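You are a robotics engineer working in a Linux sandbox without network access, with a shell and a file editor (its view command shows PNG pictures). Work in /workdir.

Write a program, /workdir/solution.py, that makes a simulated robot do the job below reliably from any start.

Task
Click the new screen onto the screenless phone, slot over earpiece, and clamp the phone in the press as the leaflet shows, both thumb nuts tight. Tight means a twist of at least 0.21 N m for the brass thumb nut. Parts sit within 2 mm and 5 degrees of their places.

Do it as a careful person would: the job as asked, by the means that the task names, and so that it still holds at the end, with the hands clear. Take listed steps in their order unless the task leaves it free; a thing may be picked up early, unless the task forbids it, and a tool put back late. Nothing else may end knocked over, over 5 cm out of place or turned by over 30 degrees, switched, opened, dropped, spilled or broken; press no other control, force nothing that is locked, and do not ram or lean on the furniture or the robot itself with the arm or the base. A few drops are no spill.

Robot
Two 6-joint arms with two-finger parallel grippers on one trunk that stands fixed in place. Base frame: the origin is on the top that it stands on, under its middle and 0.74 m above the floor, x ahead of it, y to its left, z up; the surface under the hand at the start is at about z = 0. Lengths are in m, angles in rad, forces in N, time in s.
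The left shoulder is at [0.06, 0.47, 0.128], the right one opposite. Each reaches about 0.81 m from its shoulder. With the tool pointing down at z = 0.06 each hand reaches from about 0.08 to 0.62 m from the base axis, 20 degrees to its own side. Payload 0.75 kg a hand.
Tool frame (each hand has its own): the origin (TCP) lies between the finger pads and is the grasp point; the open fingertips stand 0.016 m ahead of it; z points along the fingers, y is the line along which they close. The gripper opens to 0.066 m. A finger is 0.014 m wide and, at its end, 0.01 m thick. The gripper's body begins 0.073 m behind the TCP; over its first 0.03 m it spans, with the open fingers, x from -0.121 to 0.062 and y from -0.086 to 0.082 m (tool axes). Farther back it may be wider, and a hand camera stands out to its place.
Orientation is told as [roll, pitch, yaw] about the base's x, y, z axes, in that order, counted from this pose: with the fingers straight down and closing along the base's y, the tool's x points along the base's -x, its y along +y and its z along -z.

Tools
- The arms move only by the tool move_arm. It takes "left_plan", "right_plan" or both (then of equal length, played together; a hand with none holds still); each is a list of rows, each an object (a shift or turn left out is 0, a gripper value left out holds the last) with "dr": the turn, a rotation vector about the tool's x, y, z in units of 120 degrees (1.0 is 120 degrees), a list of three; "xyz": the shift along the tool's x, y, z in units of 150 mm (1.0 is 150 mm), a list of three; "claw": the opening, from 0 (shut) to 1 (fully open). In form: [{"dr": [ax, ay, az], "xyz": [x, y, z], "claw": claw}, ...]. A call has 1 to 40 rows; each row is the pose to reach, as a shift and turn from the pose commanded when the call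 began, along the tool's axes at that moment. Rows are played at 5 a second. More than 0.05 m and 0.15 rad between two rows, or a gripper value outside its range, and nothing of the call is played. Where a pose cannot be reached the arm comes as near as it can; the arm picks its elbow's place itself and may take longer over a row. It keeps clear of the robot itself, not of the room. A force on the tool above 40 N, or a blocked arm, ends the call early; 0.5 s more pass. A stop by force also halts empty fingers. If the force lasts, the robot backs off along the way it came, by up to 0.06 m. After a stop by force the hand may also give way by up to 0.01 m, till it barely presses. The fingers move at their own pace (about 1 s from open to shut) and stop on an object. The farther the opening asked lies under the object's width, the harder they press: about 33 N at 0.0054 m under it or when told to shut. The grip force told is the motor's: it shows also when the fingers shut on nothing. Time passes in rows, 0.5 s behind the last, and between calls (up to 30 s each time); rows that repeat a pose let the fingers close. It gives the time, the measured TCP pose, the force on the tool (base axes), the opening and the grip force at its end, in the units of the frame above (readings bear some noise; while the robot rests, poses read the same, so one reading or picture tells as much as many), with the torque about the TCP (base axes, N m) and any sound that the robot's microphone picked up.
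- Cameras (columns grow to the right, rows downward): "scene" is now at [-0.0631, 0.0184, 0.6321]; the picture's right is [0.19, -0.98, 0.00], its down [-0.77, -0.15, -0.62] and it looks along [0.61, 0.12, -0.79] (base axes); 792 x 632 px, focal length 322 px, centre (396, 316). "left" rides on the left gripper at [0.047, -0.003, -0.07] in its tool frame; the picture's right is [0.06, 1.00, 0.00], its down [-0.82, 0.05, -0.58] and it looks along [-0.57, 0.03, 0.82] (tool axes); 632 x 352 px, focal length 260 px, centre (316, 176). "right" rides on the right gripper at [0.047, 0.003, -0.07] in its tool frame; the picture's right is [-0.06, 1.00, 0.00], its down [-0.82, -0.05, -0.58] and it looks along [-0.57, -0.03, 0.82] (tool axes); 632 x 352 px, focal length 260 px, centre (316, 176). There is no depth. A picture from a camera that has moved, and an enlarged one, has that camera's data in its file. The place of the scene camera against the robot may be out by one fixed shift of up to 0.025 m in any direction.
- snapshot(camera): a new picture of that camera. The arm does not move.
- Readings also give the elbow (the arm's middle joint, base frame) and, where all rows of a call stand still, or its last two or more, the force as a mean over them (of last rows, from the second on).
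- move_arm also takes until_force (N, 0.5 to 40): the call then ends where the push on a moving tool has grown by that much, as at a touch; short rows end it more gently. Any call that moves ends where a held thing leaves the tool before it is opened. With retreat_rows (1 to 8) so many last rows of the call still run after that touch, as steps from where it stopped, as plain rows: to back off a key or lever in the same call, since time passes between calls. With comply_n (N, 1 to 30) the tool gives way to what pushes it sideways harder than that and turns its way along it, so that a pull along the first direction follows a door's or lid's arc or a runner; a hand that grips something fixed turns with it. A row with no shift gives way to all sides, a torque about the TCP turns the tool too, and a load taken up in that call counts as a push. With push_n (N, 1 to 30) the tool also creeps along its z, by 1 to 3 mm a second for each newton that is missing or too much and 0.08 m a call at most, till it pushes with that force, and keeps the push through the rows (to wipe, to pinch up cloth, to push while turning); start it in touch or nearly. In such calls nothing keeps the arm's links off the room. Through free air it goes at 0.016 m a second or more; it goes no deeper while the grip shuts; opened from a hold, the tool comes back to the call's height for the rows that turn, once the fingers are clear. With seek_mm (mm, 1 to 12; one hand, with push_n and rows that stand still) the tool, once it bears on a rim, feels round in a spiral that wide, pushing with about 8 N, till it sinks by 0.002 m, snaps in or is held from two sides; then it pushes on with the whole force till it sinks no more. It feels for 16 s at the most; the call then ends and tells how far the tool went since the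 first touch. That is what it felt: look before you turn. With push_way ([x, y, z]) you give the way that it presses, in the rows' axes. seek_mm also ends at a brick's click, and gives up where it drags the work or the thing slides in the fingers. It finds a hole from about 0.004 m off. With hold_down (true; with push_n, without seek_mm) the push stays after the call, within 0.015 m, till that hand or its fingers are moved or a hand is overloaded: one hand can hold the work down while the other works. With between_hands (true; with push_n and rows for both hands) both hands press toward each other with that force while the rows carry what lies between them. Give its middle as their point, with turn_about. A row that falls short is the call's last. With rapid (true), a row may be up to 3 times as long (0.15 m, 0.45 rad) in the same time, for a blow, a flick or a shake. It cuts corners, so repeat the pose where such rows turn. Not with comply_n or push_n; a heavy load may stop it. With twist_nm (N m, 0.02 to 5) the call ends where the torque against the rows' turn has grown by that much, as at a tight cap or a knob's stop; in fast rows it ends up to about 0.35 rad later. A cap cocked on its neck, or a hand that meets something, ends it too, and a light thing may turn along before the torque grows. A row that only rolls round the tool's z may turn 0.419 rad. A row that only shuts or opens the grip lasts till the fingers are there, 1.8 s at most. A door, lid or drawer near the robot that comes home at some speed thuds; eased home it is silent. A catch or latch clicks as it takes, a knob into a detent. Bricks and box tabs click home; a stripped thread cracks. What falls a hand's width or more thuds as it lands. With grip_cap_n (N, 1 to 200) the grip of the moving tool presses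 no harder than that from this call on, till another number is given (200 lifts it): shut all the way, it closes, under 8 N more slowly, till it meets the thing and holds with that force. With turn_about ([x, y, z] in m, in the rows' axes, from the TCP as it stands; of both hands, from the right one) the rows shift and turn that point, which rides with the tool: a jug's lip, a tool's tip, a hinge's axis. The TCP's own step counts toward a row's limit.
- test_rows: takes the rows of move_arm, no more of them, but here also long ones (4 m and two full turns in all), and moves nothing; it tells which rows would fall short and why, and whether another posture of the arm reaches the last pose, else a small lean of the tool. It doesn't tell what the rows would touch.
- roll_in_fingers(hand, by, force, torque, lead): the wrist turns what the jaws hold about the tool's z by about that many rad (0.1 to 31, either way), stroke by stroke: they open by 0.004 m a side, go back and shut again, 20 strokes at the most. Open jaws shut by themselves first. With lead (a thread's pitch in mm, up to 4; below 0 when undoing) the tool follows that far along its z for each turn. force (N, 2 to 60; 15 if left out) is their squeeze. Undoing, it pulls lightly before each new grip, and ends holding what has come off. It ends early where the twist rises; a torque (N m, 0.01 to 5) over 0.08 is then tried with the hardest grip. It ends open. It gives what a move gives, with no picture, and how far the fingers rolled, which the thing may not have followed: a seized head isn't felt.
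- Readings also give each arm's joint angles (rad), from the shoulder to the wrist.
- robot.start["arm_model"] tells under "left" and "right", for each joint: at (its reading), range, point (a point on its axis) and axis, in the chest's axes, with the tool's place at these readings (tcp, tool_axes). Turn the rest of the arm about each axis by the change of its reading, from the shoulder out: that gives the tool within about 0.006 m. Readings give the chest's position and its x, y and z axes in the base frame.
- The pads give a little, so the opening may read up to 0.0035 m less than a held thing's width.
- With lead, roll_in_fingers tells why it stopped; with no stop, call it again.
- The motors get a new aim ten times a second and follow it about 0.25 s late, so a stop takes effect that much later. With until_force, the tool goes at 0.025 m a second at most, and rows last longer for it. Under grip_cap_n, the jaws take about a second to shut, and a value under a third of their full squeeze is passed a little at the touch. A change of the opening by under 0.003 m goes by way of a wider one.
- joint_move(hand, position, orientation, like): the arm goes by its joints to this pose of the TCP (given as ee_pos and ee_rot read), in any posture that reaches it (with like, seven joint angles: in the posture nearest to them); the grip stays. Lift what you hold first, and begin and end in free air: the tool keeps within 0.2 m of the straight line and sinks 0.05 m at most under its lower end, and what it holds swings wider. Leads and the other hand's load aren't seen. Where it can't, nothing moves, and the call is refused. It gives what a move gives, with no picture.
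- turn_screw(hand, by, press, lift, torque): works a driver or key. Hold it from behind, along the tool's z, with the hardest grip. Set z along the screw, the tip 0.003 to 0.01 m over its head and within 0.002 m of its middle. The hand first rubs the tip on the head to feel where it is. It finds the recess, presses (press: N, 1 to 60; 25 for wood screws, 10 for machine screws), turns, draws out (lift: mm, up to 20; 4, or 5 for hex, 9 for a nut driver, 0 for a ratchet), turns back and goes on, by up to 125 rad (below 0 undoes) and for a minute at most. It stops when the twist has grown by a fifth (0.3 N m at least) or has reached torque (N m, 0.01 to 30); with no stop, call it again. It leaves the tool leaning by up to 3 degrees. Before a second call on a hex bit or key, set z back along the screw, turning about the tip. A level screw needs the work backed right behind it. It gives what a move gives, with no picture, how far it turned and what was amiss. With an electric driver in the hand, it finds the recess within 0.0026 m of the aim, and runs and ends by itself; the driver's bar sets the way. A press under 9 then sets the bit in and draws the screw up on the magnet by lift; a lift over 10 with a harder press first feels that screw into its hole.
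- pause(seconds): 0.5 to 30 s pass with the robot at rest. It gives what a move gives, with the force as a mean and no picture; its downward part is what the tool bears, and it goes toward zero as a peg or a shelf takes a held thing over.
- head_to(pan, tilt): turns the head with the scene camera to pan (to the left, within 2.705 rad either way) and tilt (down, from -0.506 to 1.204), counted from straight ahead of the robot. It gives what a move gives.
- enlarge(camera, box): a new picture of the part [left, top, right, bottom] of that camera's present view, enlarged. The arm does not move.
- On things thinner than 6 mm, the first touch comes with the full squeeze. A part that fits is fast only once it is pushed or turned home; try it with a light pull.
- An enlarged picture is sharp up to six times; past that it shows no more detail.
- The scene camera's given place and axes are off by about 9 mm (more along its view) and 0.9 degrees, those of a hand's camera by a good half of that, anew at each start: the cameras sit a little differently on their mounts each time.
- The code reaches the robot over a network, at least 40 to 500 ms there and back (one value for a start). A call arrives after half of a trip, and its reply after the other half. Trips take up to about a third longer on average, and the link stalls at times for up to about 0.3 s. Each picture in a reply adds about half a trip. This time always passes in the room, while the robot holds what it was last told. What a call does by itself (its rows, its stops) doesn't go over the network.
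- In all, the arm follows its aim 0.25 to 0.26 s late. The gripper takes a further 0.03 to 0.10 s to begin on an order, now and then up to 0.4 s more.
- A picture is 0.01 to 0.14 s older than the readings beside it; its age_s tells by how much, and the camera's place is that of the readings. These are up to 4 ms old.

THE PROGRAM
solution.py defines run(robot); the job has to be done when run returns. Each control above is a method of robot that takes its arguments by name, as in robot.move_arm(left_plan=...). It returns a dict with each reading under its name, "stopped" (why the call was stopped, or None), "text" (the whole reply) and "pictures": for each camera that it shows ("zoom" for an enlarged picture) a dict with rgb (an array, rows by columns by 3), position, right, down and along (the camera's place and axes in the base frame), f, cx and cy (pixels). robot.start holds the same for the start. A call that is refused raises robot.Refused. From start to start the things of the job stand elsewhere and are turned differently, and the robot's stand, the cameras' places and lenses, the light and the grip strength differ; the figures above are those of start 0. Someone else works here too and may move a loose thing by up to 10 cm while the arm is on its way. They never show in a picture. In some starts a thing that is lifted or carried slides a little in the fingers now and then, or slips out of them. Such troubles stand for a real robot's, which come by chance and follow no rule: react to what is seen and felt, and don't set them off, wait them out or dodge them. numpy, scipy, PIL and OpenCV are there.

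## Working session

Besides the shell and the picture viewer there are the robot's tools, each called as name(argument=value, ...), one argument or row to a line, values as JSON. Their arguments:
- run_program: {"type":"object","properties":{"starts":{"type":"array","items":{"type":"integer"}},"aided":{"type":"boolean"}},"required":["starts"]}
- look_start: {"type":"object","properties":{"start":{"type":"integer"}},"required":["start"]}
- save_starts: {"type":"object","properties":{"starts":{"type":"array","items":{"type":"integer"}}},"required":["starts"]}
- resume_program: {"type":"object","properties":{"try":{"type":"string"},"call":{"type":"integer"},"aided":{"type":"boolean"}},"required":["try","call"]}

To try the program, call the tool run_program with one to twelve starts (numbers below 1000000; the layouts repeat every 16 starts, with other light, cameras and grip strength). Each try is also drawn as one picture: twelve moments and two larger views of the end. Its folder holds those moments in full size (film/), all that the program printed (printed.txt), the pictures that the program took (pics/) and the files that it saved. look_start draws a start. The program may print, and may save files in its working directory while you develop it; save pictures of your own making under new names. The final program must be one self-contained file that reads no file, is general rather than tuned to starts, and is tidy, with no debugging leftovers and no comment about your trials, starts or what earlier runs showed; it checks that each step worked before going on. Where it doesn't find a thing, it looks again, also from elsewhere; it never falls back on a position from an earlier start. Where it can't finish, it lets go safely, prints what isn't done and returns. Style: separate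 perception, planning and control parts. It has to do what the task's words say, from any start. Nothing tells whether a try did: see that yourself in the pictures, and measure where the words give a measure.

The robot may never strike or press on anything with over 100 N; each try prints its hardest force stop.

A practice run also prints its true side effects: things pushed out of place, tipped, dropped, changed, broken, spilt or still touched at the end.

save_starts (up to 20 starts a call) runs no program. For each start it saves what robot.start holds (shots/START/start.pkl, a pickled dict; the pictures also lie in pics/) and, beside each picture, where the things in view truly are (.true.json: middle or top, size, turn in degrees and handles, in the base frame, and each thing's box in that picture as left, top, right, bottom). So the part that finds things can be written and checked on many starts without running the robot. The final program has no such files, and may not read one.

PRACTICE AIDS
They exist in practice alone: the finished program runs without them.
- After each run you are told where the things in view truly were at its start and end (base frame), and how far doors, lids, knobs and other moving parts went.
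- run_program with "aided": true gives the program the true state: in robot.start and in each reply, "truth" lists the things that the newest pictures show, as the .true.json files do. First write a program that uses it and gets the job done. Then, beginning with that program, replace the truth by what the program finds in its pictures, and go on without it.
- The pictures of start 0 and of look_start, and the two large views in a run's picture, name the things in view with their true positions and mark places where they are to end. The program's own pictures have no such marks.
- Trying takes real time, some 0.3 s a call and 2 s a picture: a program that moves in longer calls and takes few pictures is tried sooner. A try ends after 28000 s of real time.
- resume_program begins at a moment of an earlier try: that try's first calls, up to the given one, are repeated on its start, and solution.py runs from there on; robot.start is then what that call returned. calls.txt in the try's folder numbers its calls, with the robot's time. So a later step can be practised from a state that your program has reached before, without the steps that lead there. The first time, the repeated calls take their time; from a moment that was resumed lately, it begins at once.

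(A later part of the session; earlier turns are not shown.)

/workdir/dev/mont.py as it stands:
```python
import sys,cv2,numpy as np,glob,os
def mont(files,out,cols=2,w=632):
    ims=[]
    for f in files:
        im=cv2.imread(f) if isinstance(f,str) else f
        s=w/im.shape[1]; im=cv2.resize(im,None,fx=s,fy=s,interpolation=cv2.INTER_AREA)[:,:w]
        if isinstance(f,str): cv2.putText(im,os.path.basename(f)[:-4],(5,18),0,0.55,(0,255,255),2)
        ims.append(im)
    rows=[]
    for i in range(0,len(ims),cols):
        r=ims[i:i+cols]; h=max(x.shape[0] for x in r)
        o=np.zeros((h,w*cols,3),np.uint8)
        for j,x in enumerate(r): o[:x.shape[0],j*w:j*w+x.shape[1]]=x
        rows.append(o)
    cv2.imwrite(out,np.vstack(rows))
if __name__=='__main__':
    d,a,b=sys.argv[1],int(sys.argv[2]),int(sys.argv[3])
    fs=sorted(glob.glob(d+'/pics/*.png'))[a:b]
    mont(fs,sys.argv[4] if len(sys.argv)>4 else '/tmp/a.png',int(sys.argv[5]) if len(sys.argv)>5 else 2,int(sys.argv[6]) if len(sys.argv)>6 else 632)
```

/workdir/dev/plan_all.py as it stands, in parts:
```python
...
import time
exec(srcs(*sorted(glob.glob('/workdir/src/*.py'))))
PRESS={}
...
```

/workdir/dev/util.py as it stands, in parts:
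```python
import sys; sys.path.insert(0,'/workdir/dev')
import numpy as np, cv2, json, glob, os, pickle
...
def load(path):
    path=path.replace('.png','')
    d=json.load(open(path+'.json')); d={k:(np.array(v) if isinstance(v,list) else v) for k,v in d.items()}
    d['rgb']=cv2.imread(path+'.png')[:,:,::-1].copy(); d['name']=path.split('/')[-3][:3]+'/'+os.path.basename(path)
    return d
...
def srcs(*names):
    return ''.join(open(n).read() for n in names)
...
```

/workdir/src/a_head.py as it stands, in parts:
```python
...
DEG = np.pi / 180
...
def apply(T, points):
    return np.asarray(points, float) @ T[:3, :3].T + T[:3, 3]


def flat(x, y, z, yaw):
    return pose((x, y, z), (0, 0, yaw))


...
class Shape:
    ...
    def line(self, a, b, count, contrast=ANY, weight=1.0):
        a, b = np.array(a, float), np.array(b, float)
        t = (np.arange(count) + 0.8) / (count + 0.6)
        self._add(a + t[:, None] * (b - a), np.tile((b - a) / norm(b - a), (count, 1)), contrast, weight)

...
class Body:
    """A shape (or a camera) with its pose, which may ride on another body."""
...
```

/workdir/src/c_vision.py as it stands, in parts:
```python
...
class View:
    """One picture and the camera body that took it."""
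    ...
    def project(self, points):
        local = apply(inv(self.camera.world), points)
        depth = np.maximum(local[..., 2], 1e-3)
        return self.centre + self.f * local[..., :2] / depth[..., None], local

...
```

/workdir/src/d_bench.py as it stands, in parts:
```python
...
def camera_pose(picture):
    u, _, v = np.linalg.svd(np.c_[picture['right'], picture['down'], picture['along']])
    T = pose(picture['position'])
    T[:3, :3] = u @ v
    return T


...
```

```bash
cd /workdir; cut -c1-215 runs/033_start6/printed.txt | grep -v "tip in part\|   c.screen" | head -48
```

```text
[125   78s] FAR first agree 1.00 (396.2 -16.8 0.4 | -0.1 0.1 -90.2) moved [-0.78  0.21  0.38]
[125   79s] right (396.8 -15.8 19.5 | 0.0 -10.0 59.8)
[126   87s]     r travel 28 rows; at (396.4 -15.5 49.3 | 0.1 -10.0 59.9) lag [ 0.2  0.3  0.1  2.3  0.  -2. ] F [-0.6, -1.4, -1.6] Tz -0.03 gap 0.0
[127   89s]     r go 4 rows; at (396.5 -16.2 23.0 | -0.1 -9.7 59.9) lag [ 0.5  1.8 -2.3 -1.8  5.5 -1.4] F [-1.9, -3.0, -0.8] Tz 0.04 gap 0.0
[128   96s]     r experiment/run 22 rows; at (412.8 -46.7 17.9 | 0.0 -10.6 60.8) lag [ 15.   14.3  -6.4   5.6 -22.8  -2.5] F [3.4, 6.8, 4.6] Tz 0.01 gap 0.0
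[128   96s] TIP moved [ 16.46 -30.25  -5.13] to [412.32 -47.62   1.61]
[130   99s]     r go 4 rows; at (412.1 -47.6 31.7 | -0.0 -10.3 60.8) lag [ 0.4  1.3  2.3 -0.3 -3.4 -0.8] F [-0.9, -1.2, -0.7] Tz -0.03 gap 0.0
[131  106s]     r travel 25 rows; at (301.4 -471.9 221.4 | -0.0 -0.2 -0.4) lag [-6.8  2.3 -6.7 -0.5  1.1 -0.2] F [-0.2, -1.0, 0.3] Tz 0.02 gap 0.0
[133  109s] FAR push agree 1.00 (410.1 -49.4 0.5 | -0.3 0.3 -90.0) moved [-0.11 -4.64  0.17]
[133  110s] right (411.4 -47.2 19.1 | 0.0 -5.0 60.0)
[134  117s]     r travel 25 rows; at (409.7 -45.4 48.4 | 0.0 -4.8 60.2) lag [ 4.6  4.8 -6.8 -0.5  6.1  0.5] F [-1.0, -1.5, -0.9] Tz 0.01 gap 0.0
[135  120s]     r go 4 rows; at (410.2 -46.1 24.0 | 0.0 -5.0 60.2) lag [ 2.8 -0.9 -1.6  0.4  2.5 -0.6] F [1.3, 1.9, -0.2] Tz -0.04 gap 0.0
[136  122s]     r go 5 rows; at (410.4 -45.9 17.5 | 0.0 -5.4 60.0) lag [ 2.5 -8.3  3.8  1.4 -2.7  1.1] F [-1.9, -2.6, 2.4] Tz 0.01 gap 0.0
[137  127s]     r go 17 rows; at (420.3 -84.0 17.3 | 0.0 -5.5 60.3) lag [ 4.8 -5.  -2.1  3.  -1.5 -2.2] F [-0.4, 1.1, 0.7] Tz -0.03 gap 0.0
[137  127s] TIP moved [  9.89 -38.1   -0.23] to [419.03 -86.13   1.17]
[138  128s]     r go 4 rows; at (420.8 -84.1 30.5 | -0.1 -5.4 60.5) lag [ 0.1  4.4 -1.7 -2.8 -0.9 -1.8] F [-0.9, -1.4, -1.4] Tz -0.01 gap 0.0
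[139  135s]     r travel 23 rows; at (300.7 -470.5 221.0 | -0.1 -0.1 0.0) lag [-0.6  0.7 -3.8 -1.5  0.8 -1. ] F [1.6, -0.5, 1.8] Tz -0.02 gap 0.0
[141  139s] FAR sink agree 1.00 (416.4 -70.3 0.6 | -0.3 0.3 -89.9) moved [-0.69  7.1   0.07]
[142  146s]     r travel 23 rows; at (415.4 -65.6 56.1 | 0.5 -0.2 90.5) lag [ 2.1  1.8 -2.2  1.3  2.8 -4.2] F [-0.9, -0.3, -0.8] Tz 0.01 gap 66.1
[143  147s] part screen True {} hand moved (-0.19 1.64 -1.68 | 0.01 0.12 0.05) err (-3.31 -0.95 2.14 | 1.23 1.44 -3.70)
[144  150s]     r go 5 rows; at (416.6 -67.9 22.1 | 0.6 0.0 90.1) lag [-2.   3.1 -0.9 -0.   4.8 -1.8] F [-0.9, 1.4, -0.2] Tz 0.0 gap 66.1
[145  151s] part screen True {} hand moved (-0.63 0.00 0.15 | 0.10 0.06 0.02) err (-3.95 -0.76 2.42 | 1.34 1.46 -3.83)
[146  153s]     r sink 5 rows; at (415.9 -67.6 16.8 | 0.8 0.4 90.0) lag [  1.  -22.1   0.2  -1.3  -2.    3.3] F [-2.0, -3.1, 7.4] Tz -0.08 gap 65.7
[146  153s] tips [0.32 0.45]
[147  155s]     r grip/experiment 1 rows; at (419.0 -68.4 16.7 | 0.5 0.5 90.0) lag [ -3.2 -18.4  -6.6  -4.6  -1.4   0.1] F [-3.4, -3.0, 3.6] Tz -0.03 gap 55.3
[147  155s] GAP 55.300000000000004
[148  157s]     r go 5 rows; at (419.4 -68.9 28.8 | 0.7 0.6 89.9) lag [-1.2  5.4  0.   0.3 -2.3 -0.3] F [4.5, 4.7, -0.6] Tz 0.04 gap 55.3
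[149  159s] HELD agree 0.99 (-0.28 2.48 0.00 | 0.17 0.26 -0.15) overhang -0.26 gap 0.0553
[150  162s]     r go 3 rows; at (419.1 -69.0 16.6 | 0.5 0.5 89.9) lag [ 0.3 -4.6  5.9 -0.2 -4.3  0.3] F [0.3, -0.5, -0.7] Tz -0.01 gap 55.3
[151  164s]     r grip/experiment 1 rows; at (419.1 -69.0 16.6 | 0.5 0.5 89.9) lag [ 0.6 -5.1  6.8 -1.  -5.4  0.8] F [0.7, -1.1, -0.3] Tz 0.02 gap 65.9
[152  166s]     r go 5 rows; at (418.6 -70.7 50.2 | 0.6 0.7 89.9) lag [-0.8 -1.5  7.6 -1.7 -1.6  0.1] F [-2.4, -4.0, -1.5] Tz -0.01 gap 65.9
[153  170s]     r travel 16 rows; at (421.0 -73.2 57.5 | -0.2 -25.2 90.0) lag [-2.3  4.5 -5.2  2.4 -1.8 -4.7] F [2.4, 1.8, -0.7] Tz -0.01 gap 65.9
[154  172s] part screen True {} hand moved (-0.64 1.68 0.07 | 0.25 0.73 -0.37) err (-2.02 1.75 5.95 | 0.62 2.04 -4.67)
[155  174s]     r go 5 rows; at (419.4 -72.5 26.1 | -0.4 -25.2 90.1) lag [ 2.  -2.1  1.1  0.3 -7.4 -0.3] F [2.5, 2.5, -0.7] Tz 0.03 gap 65.9
[156  176s] part screen True {} hand moved (0.09 -0.14 -0.05 | -0.08 -0.14 -0.04) err (-1.97 2.09 5.96 | 0.37 1.82 -4.83)
[157  177s]     r sink 5 rows; at (418.8 -73.6 18.0 | 0.2 -24.8 89.9) lag [  0.1 -21.   -0.3  -1.6  -1.6  -0.9] F [-2.0, -2.5, 5.8] Tz -0.03 gap 65.9
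[157  177s] tips [ 4.   -0.02]
[158  180s]     r grip/experiment 1 rows; at (420.4 -73.2 17.7 | 0.1 -25.0 89.7) lag [ -1.4 -18.8  -2.    1.5  -7.2  -0.3] F [2.4, -0.2, 5.3] Tz 0.11 gap 55.4
[158  180s] GAP 55.4
[159  182s]     r go 4 rows; at (421.3 -73.3 33.3 | -0.2 -24.8 89.8) lag [ 0.4 -0.2 -2.9 -6.9  0.6  4.2] F [-0.2, -0.4, -2.1] Tz -0.05 gap 55.4
[160  184s] HELD agree 0.97 (-0.75 1.45 -0.01 | -0.02 -0.02 -0.39) overhang 0.32 gap 0.0554
[161  186s]     r go 3 rows; at (421.9 -73.4 19.8 | -0.1 -24.8 89.5) lag [-0.6  1.8 -1.7 -0.4 -0.   3.4] F [-0.2, -0.2, -0.7] Tz -0.04 gap 55.4
[162  188s]     r grip/experiment 1 rows; at (422.2 -73.3 19.9 | -0.3 -24.9 89.5) lag [-0.1  0.4  0.8 -1.4 -5.2  4.2] F [1.8, 2.1, -0.7] Tz 0.04 gap 66.1
[163  189s]     r go 5 rows; at (422.7 -73.4 55.7 | -0.4 -24.9 89.4) lag [-0.4 -1.2 -0.5 -1.  -0.8  3.1] F [-0.5, 0.9, 0.0] Tz -0.01 gap 66.1
[164  193s]     r travel 14 rows; at (421.5 -66.9 55.2 | -0.1 0.2 89.2) lag [ 1.  -1.9  5.6 -3.5 -2.   3.8] F [-2.9, -3.2, -0.8] Tz 0.01 gap 66.1
[165  194s] part screen True {} hand moved (-0.25 1.05 -0.00 | 0.43 0.29 -0.10) err (-3.75 -0.31 2.60 | 1.69 1.72 -3.80)
[166  196s]     r go 5 rows; at (421.8 -66.0 22.4 | 0.1 0.2 89.4) lag [ 0.6  3.2 -4.4 -0.6  4.9 -1.2] F [-2.5, -3.4, -2.2] Tz 0.06 gap 66.1
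[167  198s] part screen True {} hand moved (-0.20 -0.22 0.16 | 0.02 0.10 -0.03) err (-3.95 -0.47 2.86 | 1.64 1.77 -3.96)
```

```bash
cd /workdir; ls runs/031_start4/pics/*scene.png runs/031_start4/film | head -30; cat > /tmp/rect.py <<'E'
import sys; sys.path.insert(0,'/workdir/dev')
from util import *
exec(srcs(*sorted(glob.glob('/workdir/src/*.py'))))
def rect(p,T,L,W,res=0.25e-3):
    cam=Body('c',local=camera_pose(p)); v=View(p,cam)
    xs,ys=np.meshgrid(np.arange(-L,L,res),np.arange(W,-W,-res))
    px=v.project(apply(T,np.stack([xs,ys,0*xs],-1)))[0].astype(np.float32)
    im=cv2.remap(np.ascontiguousarray(p['rgb'][:,:,::-1]),px[...,0],px[...,1],cv2.INTER_CUBIC)
    for k in range(-20,21):
        x=int((k*0.02+L)/res); y=int((W-k*0.02)/res)
        cv2.line(im,(x,0),(x,12),(0,0,255),1); cv2.line(im,(0,y),(12,y),(0,0,255),1)
        cv2.putText(im,str(k*20),(x-10,26),0,0.4,(0,0,255)); cv2.putText(im,str(k*20),(14,y+4),0,0.4,(0,0,255))
    return im
p=load('/workdir/runs/031_start6/pics/111_scene.png')
a=rect(p,flat(0.291,-0.256,0.014,-112*DEG),0.16,0.16,0.4e-3)
b=rect(p,flat(0.353,0.338,0.014,-104*DEG),0.16,0.16,0.4e-3)
cv2.imwrite('/tmp/a.png',np.hstack([a,b]))
E
python3 /tmp/rect.py; python3 - <<'E'
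import json
for t in json.load(open('/workdir/shots/6/pics/000_scene.true.json'))['things']: print(t['name'],t.get('size'),t.get('centre'),t.get('yaw'))
E
```

```text
runs/031_start4/pics/000_scene.png
runs/031_start4/pics/004_scene.png

runs/031_start4/film:
00_0s.png
01_18s.png
02_45s.png
03_77s.png
04_104s.png
05_143s.png
06_173s.png
07_221s.png
08_278s.png
09_344s.png
10_406s.png
11_490s.png
green phone mould [0.194, 0.066, 0.012] [0.283, 0.144, 0.014] -180.0
screenless pink phone [0.125, 0.059, 0.007] [0.211, -0.224, 0.018] -112.0
black press pad [0.194, 0.056, 0.008] [0.353, 0.338, 0.018] -104.0
red pressure plate [0.2, 0.054, 0.01] [0.433, 0.319, 0.019] -104.0
new white screen [0.122, 0.056, 0.002] [0.291, -0.256, 0.015] -112.0
brass thumb nut [0.03, 0.03, 0.016] [0.511, -0.029, 0.008] 33.0
brass thumb nut [0.03, 0.03, 0.016] [0.442, 0.045, 0.008] -119.0
grey screen mat [0.23, 0.25, 0.014] [0.275, -0.274, 0.007] -112.0
grey press mat [0.23, 0.25, 0.014] [0.351, 0.339, 0.007] -104.0
screen press leaflet [0.42, 0.193, 0.265] [0.657, -0.039, 0.133] -89.0
```

View /tmp/a.png

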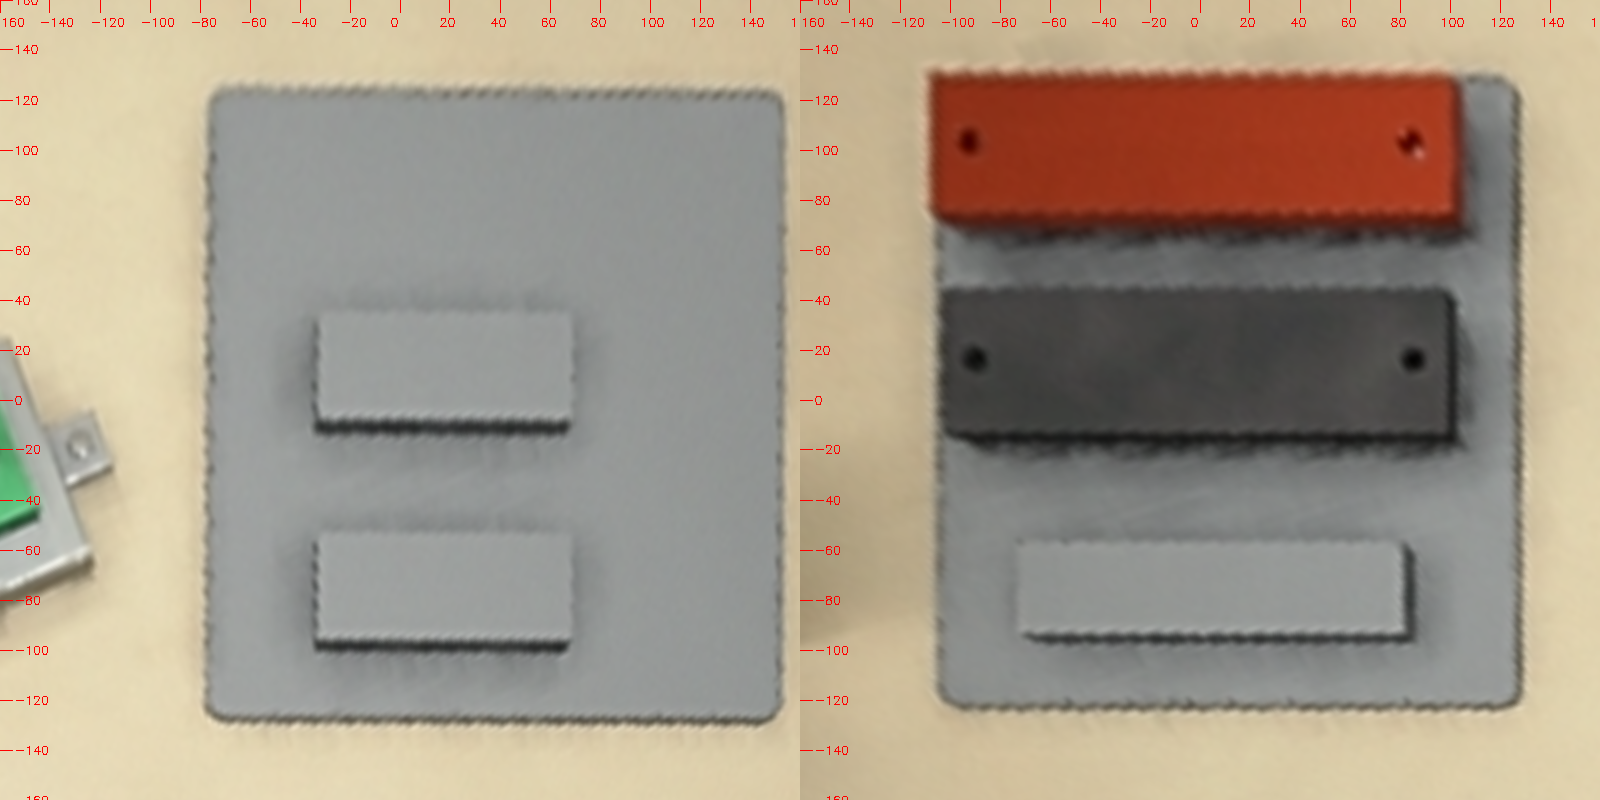

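```bash
cd /workdir; python3 - <<'E'
import json,numpy as np
for s in range(16):
    th=json.load(open(f'/workdir/shots/{s}/pics/000_scene.true.json'))['things']
    d={t['name']:t for t in th}
    def rel(a,b):
        if a not in d or b not in d: return None
        y=np.radians(d[a]['yaw']); v=np.array(d[b]['centre'])-d[a]['centre']
        return '(%4.0f %4.0f z%2.0f y%4.0f)'%((v[0]*np.cos(y)+v[1]*np.sin(y))*1e3,(-v[0]*np.sin(y)+v[1]*np.cos(y))*1e3,d[b]['centre'][2]*1e3,(d[b]['yaw']-d[a]['yaw']+180)%360-180)
    print(s,'scr->mat',rel('new white screen','grey screen mat'),'phone',rel('new white screen','screenless pink phone'),'| pad->mat',rel('black press pad','grey press mat'),'plate',rel('black press pad','red pressure plate'),'mould',rel('black press pad','green phone mould'), d['green phone mould']['centre'][:2], d['green phone mould']['yaw'])
E
grep -h "find mould\|   mould" runs/031_start6/printed.txt runs/029_start2/printed.txt| head -4 | cut -c1-150
```

```text
0 scr->mat (  22   -8 z 7 y   0) phone (   1  -86 z18 y   0) | pad->mat (   0   -2 z 7 y   0) plate (   1   82 z19 y   0) mould ( 140 -148 z14 y -42) [0.169, 0.252] -137.0
1 scr->mat (  22   -8 z 7 y   0) phone (  -1  -85 z18 y   0) | pad->mat (   0   -2 z 7 y   0) plate (   0   82 z19 y   0) mould ( 234  -47 z 6 y-137) [0.186, 0.068] 131.0
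2 scr->mat (  23   -8 z 7 y   0) phone (  -0  -86 z18 y   0) | pad->mat (  -0   -2 z 7 y   0) plate (   0   82 z19 y   0) mould ( 283   32 z18 y  45) [0.211, -0.03] -68.0
3 scr->mat (  23   -8 z 7 y   0) phone (   2  -86 z18 y   0) | pad->mat (  -0   -2 z 7 y   0) plate (   0   82 z19 y   0) mould ( 220 -317 z 6 y -22) [0.075, 0.223] -112.0
4 scr->mat (  22   -8 z 7 y   0) phone (   0  -86 z18 y   0) | pad->mat (  -1   -2 z 7 y   0) plate (  -1   82 z19 y   0) mould ( 209 -295 z 6 y -98) [0.128, 0.184] -170.0
5 scr->mat (  22   -8 z 7 y   0) phone (   1  -86 z18 y   0) | pad->mat (  -0   -2 z 7 y   0) plate (  -1   82 z19 y   0) mould ( 185 -126 z 6 y  44) [0.105, 0.168] -68.0
6 scr->mat (  23   -8 z 7 y   0) phone (   0  -86 z18 y   0) | pad->mat (  -0   -2 z 7 y   0) plate (  -1   82 z19 y   0) mould ( 205  -21 z14 y -76) [0.283, 0.144] -180.0
7 scr->mat (  22   -8 z 7 y   0) phone (   0  -86 z18 y   0) | pad->mat (  -0   -2 z 7 y   0) plate (  -0   82 z19 y   0) mould ( 166 -155 z 9 y 157) [0.155, 0.086] 81.0
8 scr->mat (  22   -7 z 7 y   0) phone (  -0  -85 z18 y   0) | pad->mat (  -0   -2 z 7 y   0) plate (   0   82 z19 y   0) mould ( 276 -118 z 6 y 169) [0.155, 0.051] 80.0
9 scr->mat (  22   -9 z 7 y   0) phone (  -0  -86 z18 y   0) | pad->mat (   0   -2 z 7 y   0) plate (  -1   82 z19 y   0) mould (  -7 -161 z14 y 132) [0.208, 0.275] 35.0
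10 scr->mat (  22   -8 z 7 y   0) phone (  -0  -86 z18 y   0) | pad->mat (  -1   -2 z 7 y   0) plate (  -1   82 z19 y   0) mould ( 199  -58 z16 y 104) [0.255, 0.185] 4.0
11 scr->mat (  22   -8 z 7 y   0) phone (  -1  -86 z18 y   0) | pad->mat (  -0   -2 z 7 y   0) plate (   1   83 z19 y   0) mould ( 338    7 z20 y-139) [0.345, -0.065] 139.0
12 scr->mat (  22   -7 z 7 y   0) phone (  -0  -86 z18 y   0) | pad->mat (  -0   -2 z 7 y   0) plate (  -0   83 z19 y   0) mould (  24 -135 z14 y 169) [0.182, 0.28] 62.0
13 scr->mat (  22   -8 z 7 y   0) phone (   0  -86 z18 y   0) | pad->mat (  -0   -2 z 7 y   0) plate (  -0   83 z19 y   0) mould ( 105 -156 z15 y -45) [0.084, 0.23] -150.0
14 scr->mat (  23   -8 z 7 y   0) phone (   0  -85 z18 y   0) | pad->mat (   1   -2 z 7 y   0) plate (   0   83 z19 y   0) mould (  15 -164 z15 y -60) [0.203, 0.222] -138.0
15 scr->mat (  21   -8 z 7 y   0) phone (   0  -86 z18 y   0) | pad->mat (  -0   -2 z 7 y   0) plate (   1   81 z19 y   0) mould (  34 -153 z15 y -61) [0.186, 0.314] -145.0
[  5   31s] find mould True (280.9 127.5 9.1 | -14.8 -0.2 -0.0) f.mould:1.00/226
[ 11   99s]    mould (281.0 127.4 10.0 | -14.6 0.5 -0.0)
[  6   39s] find mould True (217.0 -14.4 12.8 | -9.2 3.6 112.1) f.mould:1.00/218
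[ 14  104s]    mould (217.0 -14.4 13.1 | -9.2 3.5 112.1)
```

```bash
cd /workdir; python3 -c "
import sys,glob,cv2; sys.path.insert(0,'dev')
from mont import mont
ims=[cv2.imread(f'shots/{s}/pics/000_scene.png')[130:520,130:660] for s in (2,11,6,10,14,3)]
mont(ims,'/tmp/a.png',3,600)"
```

```text
(no output)
```

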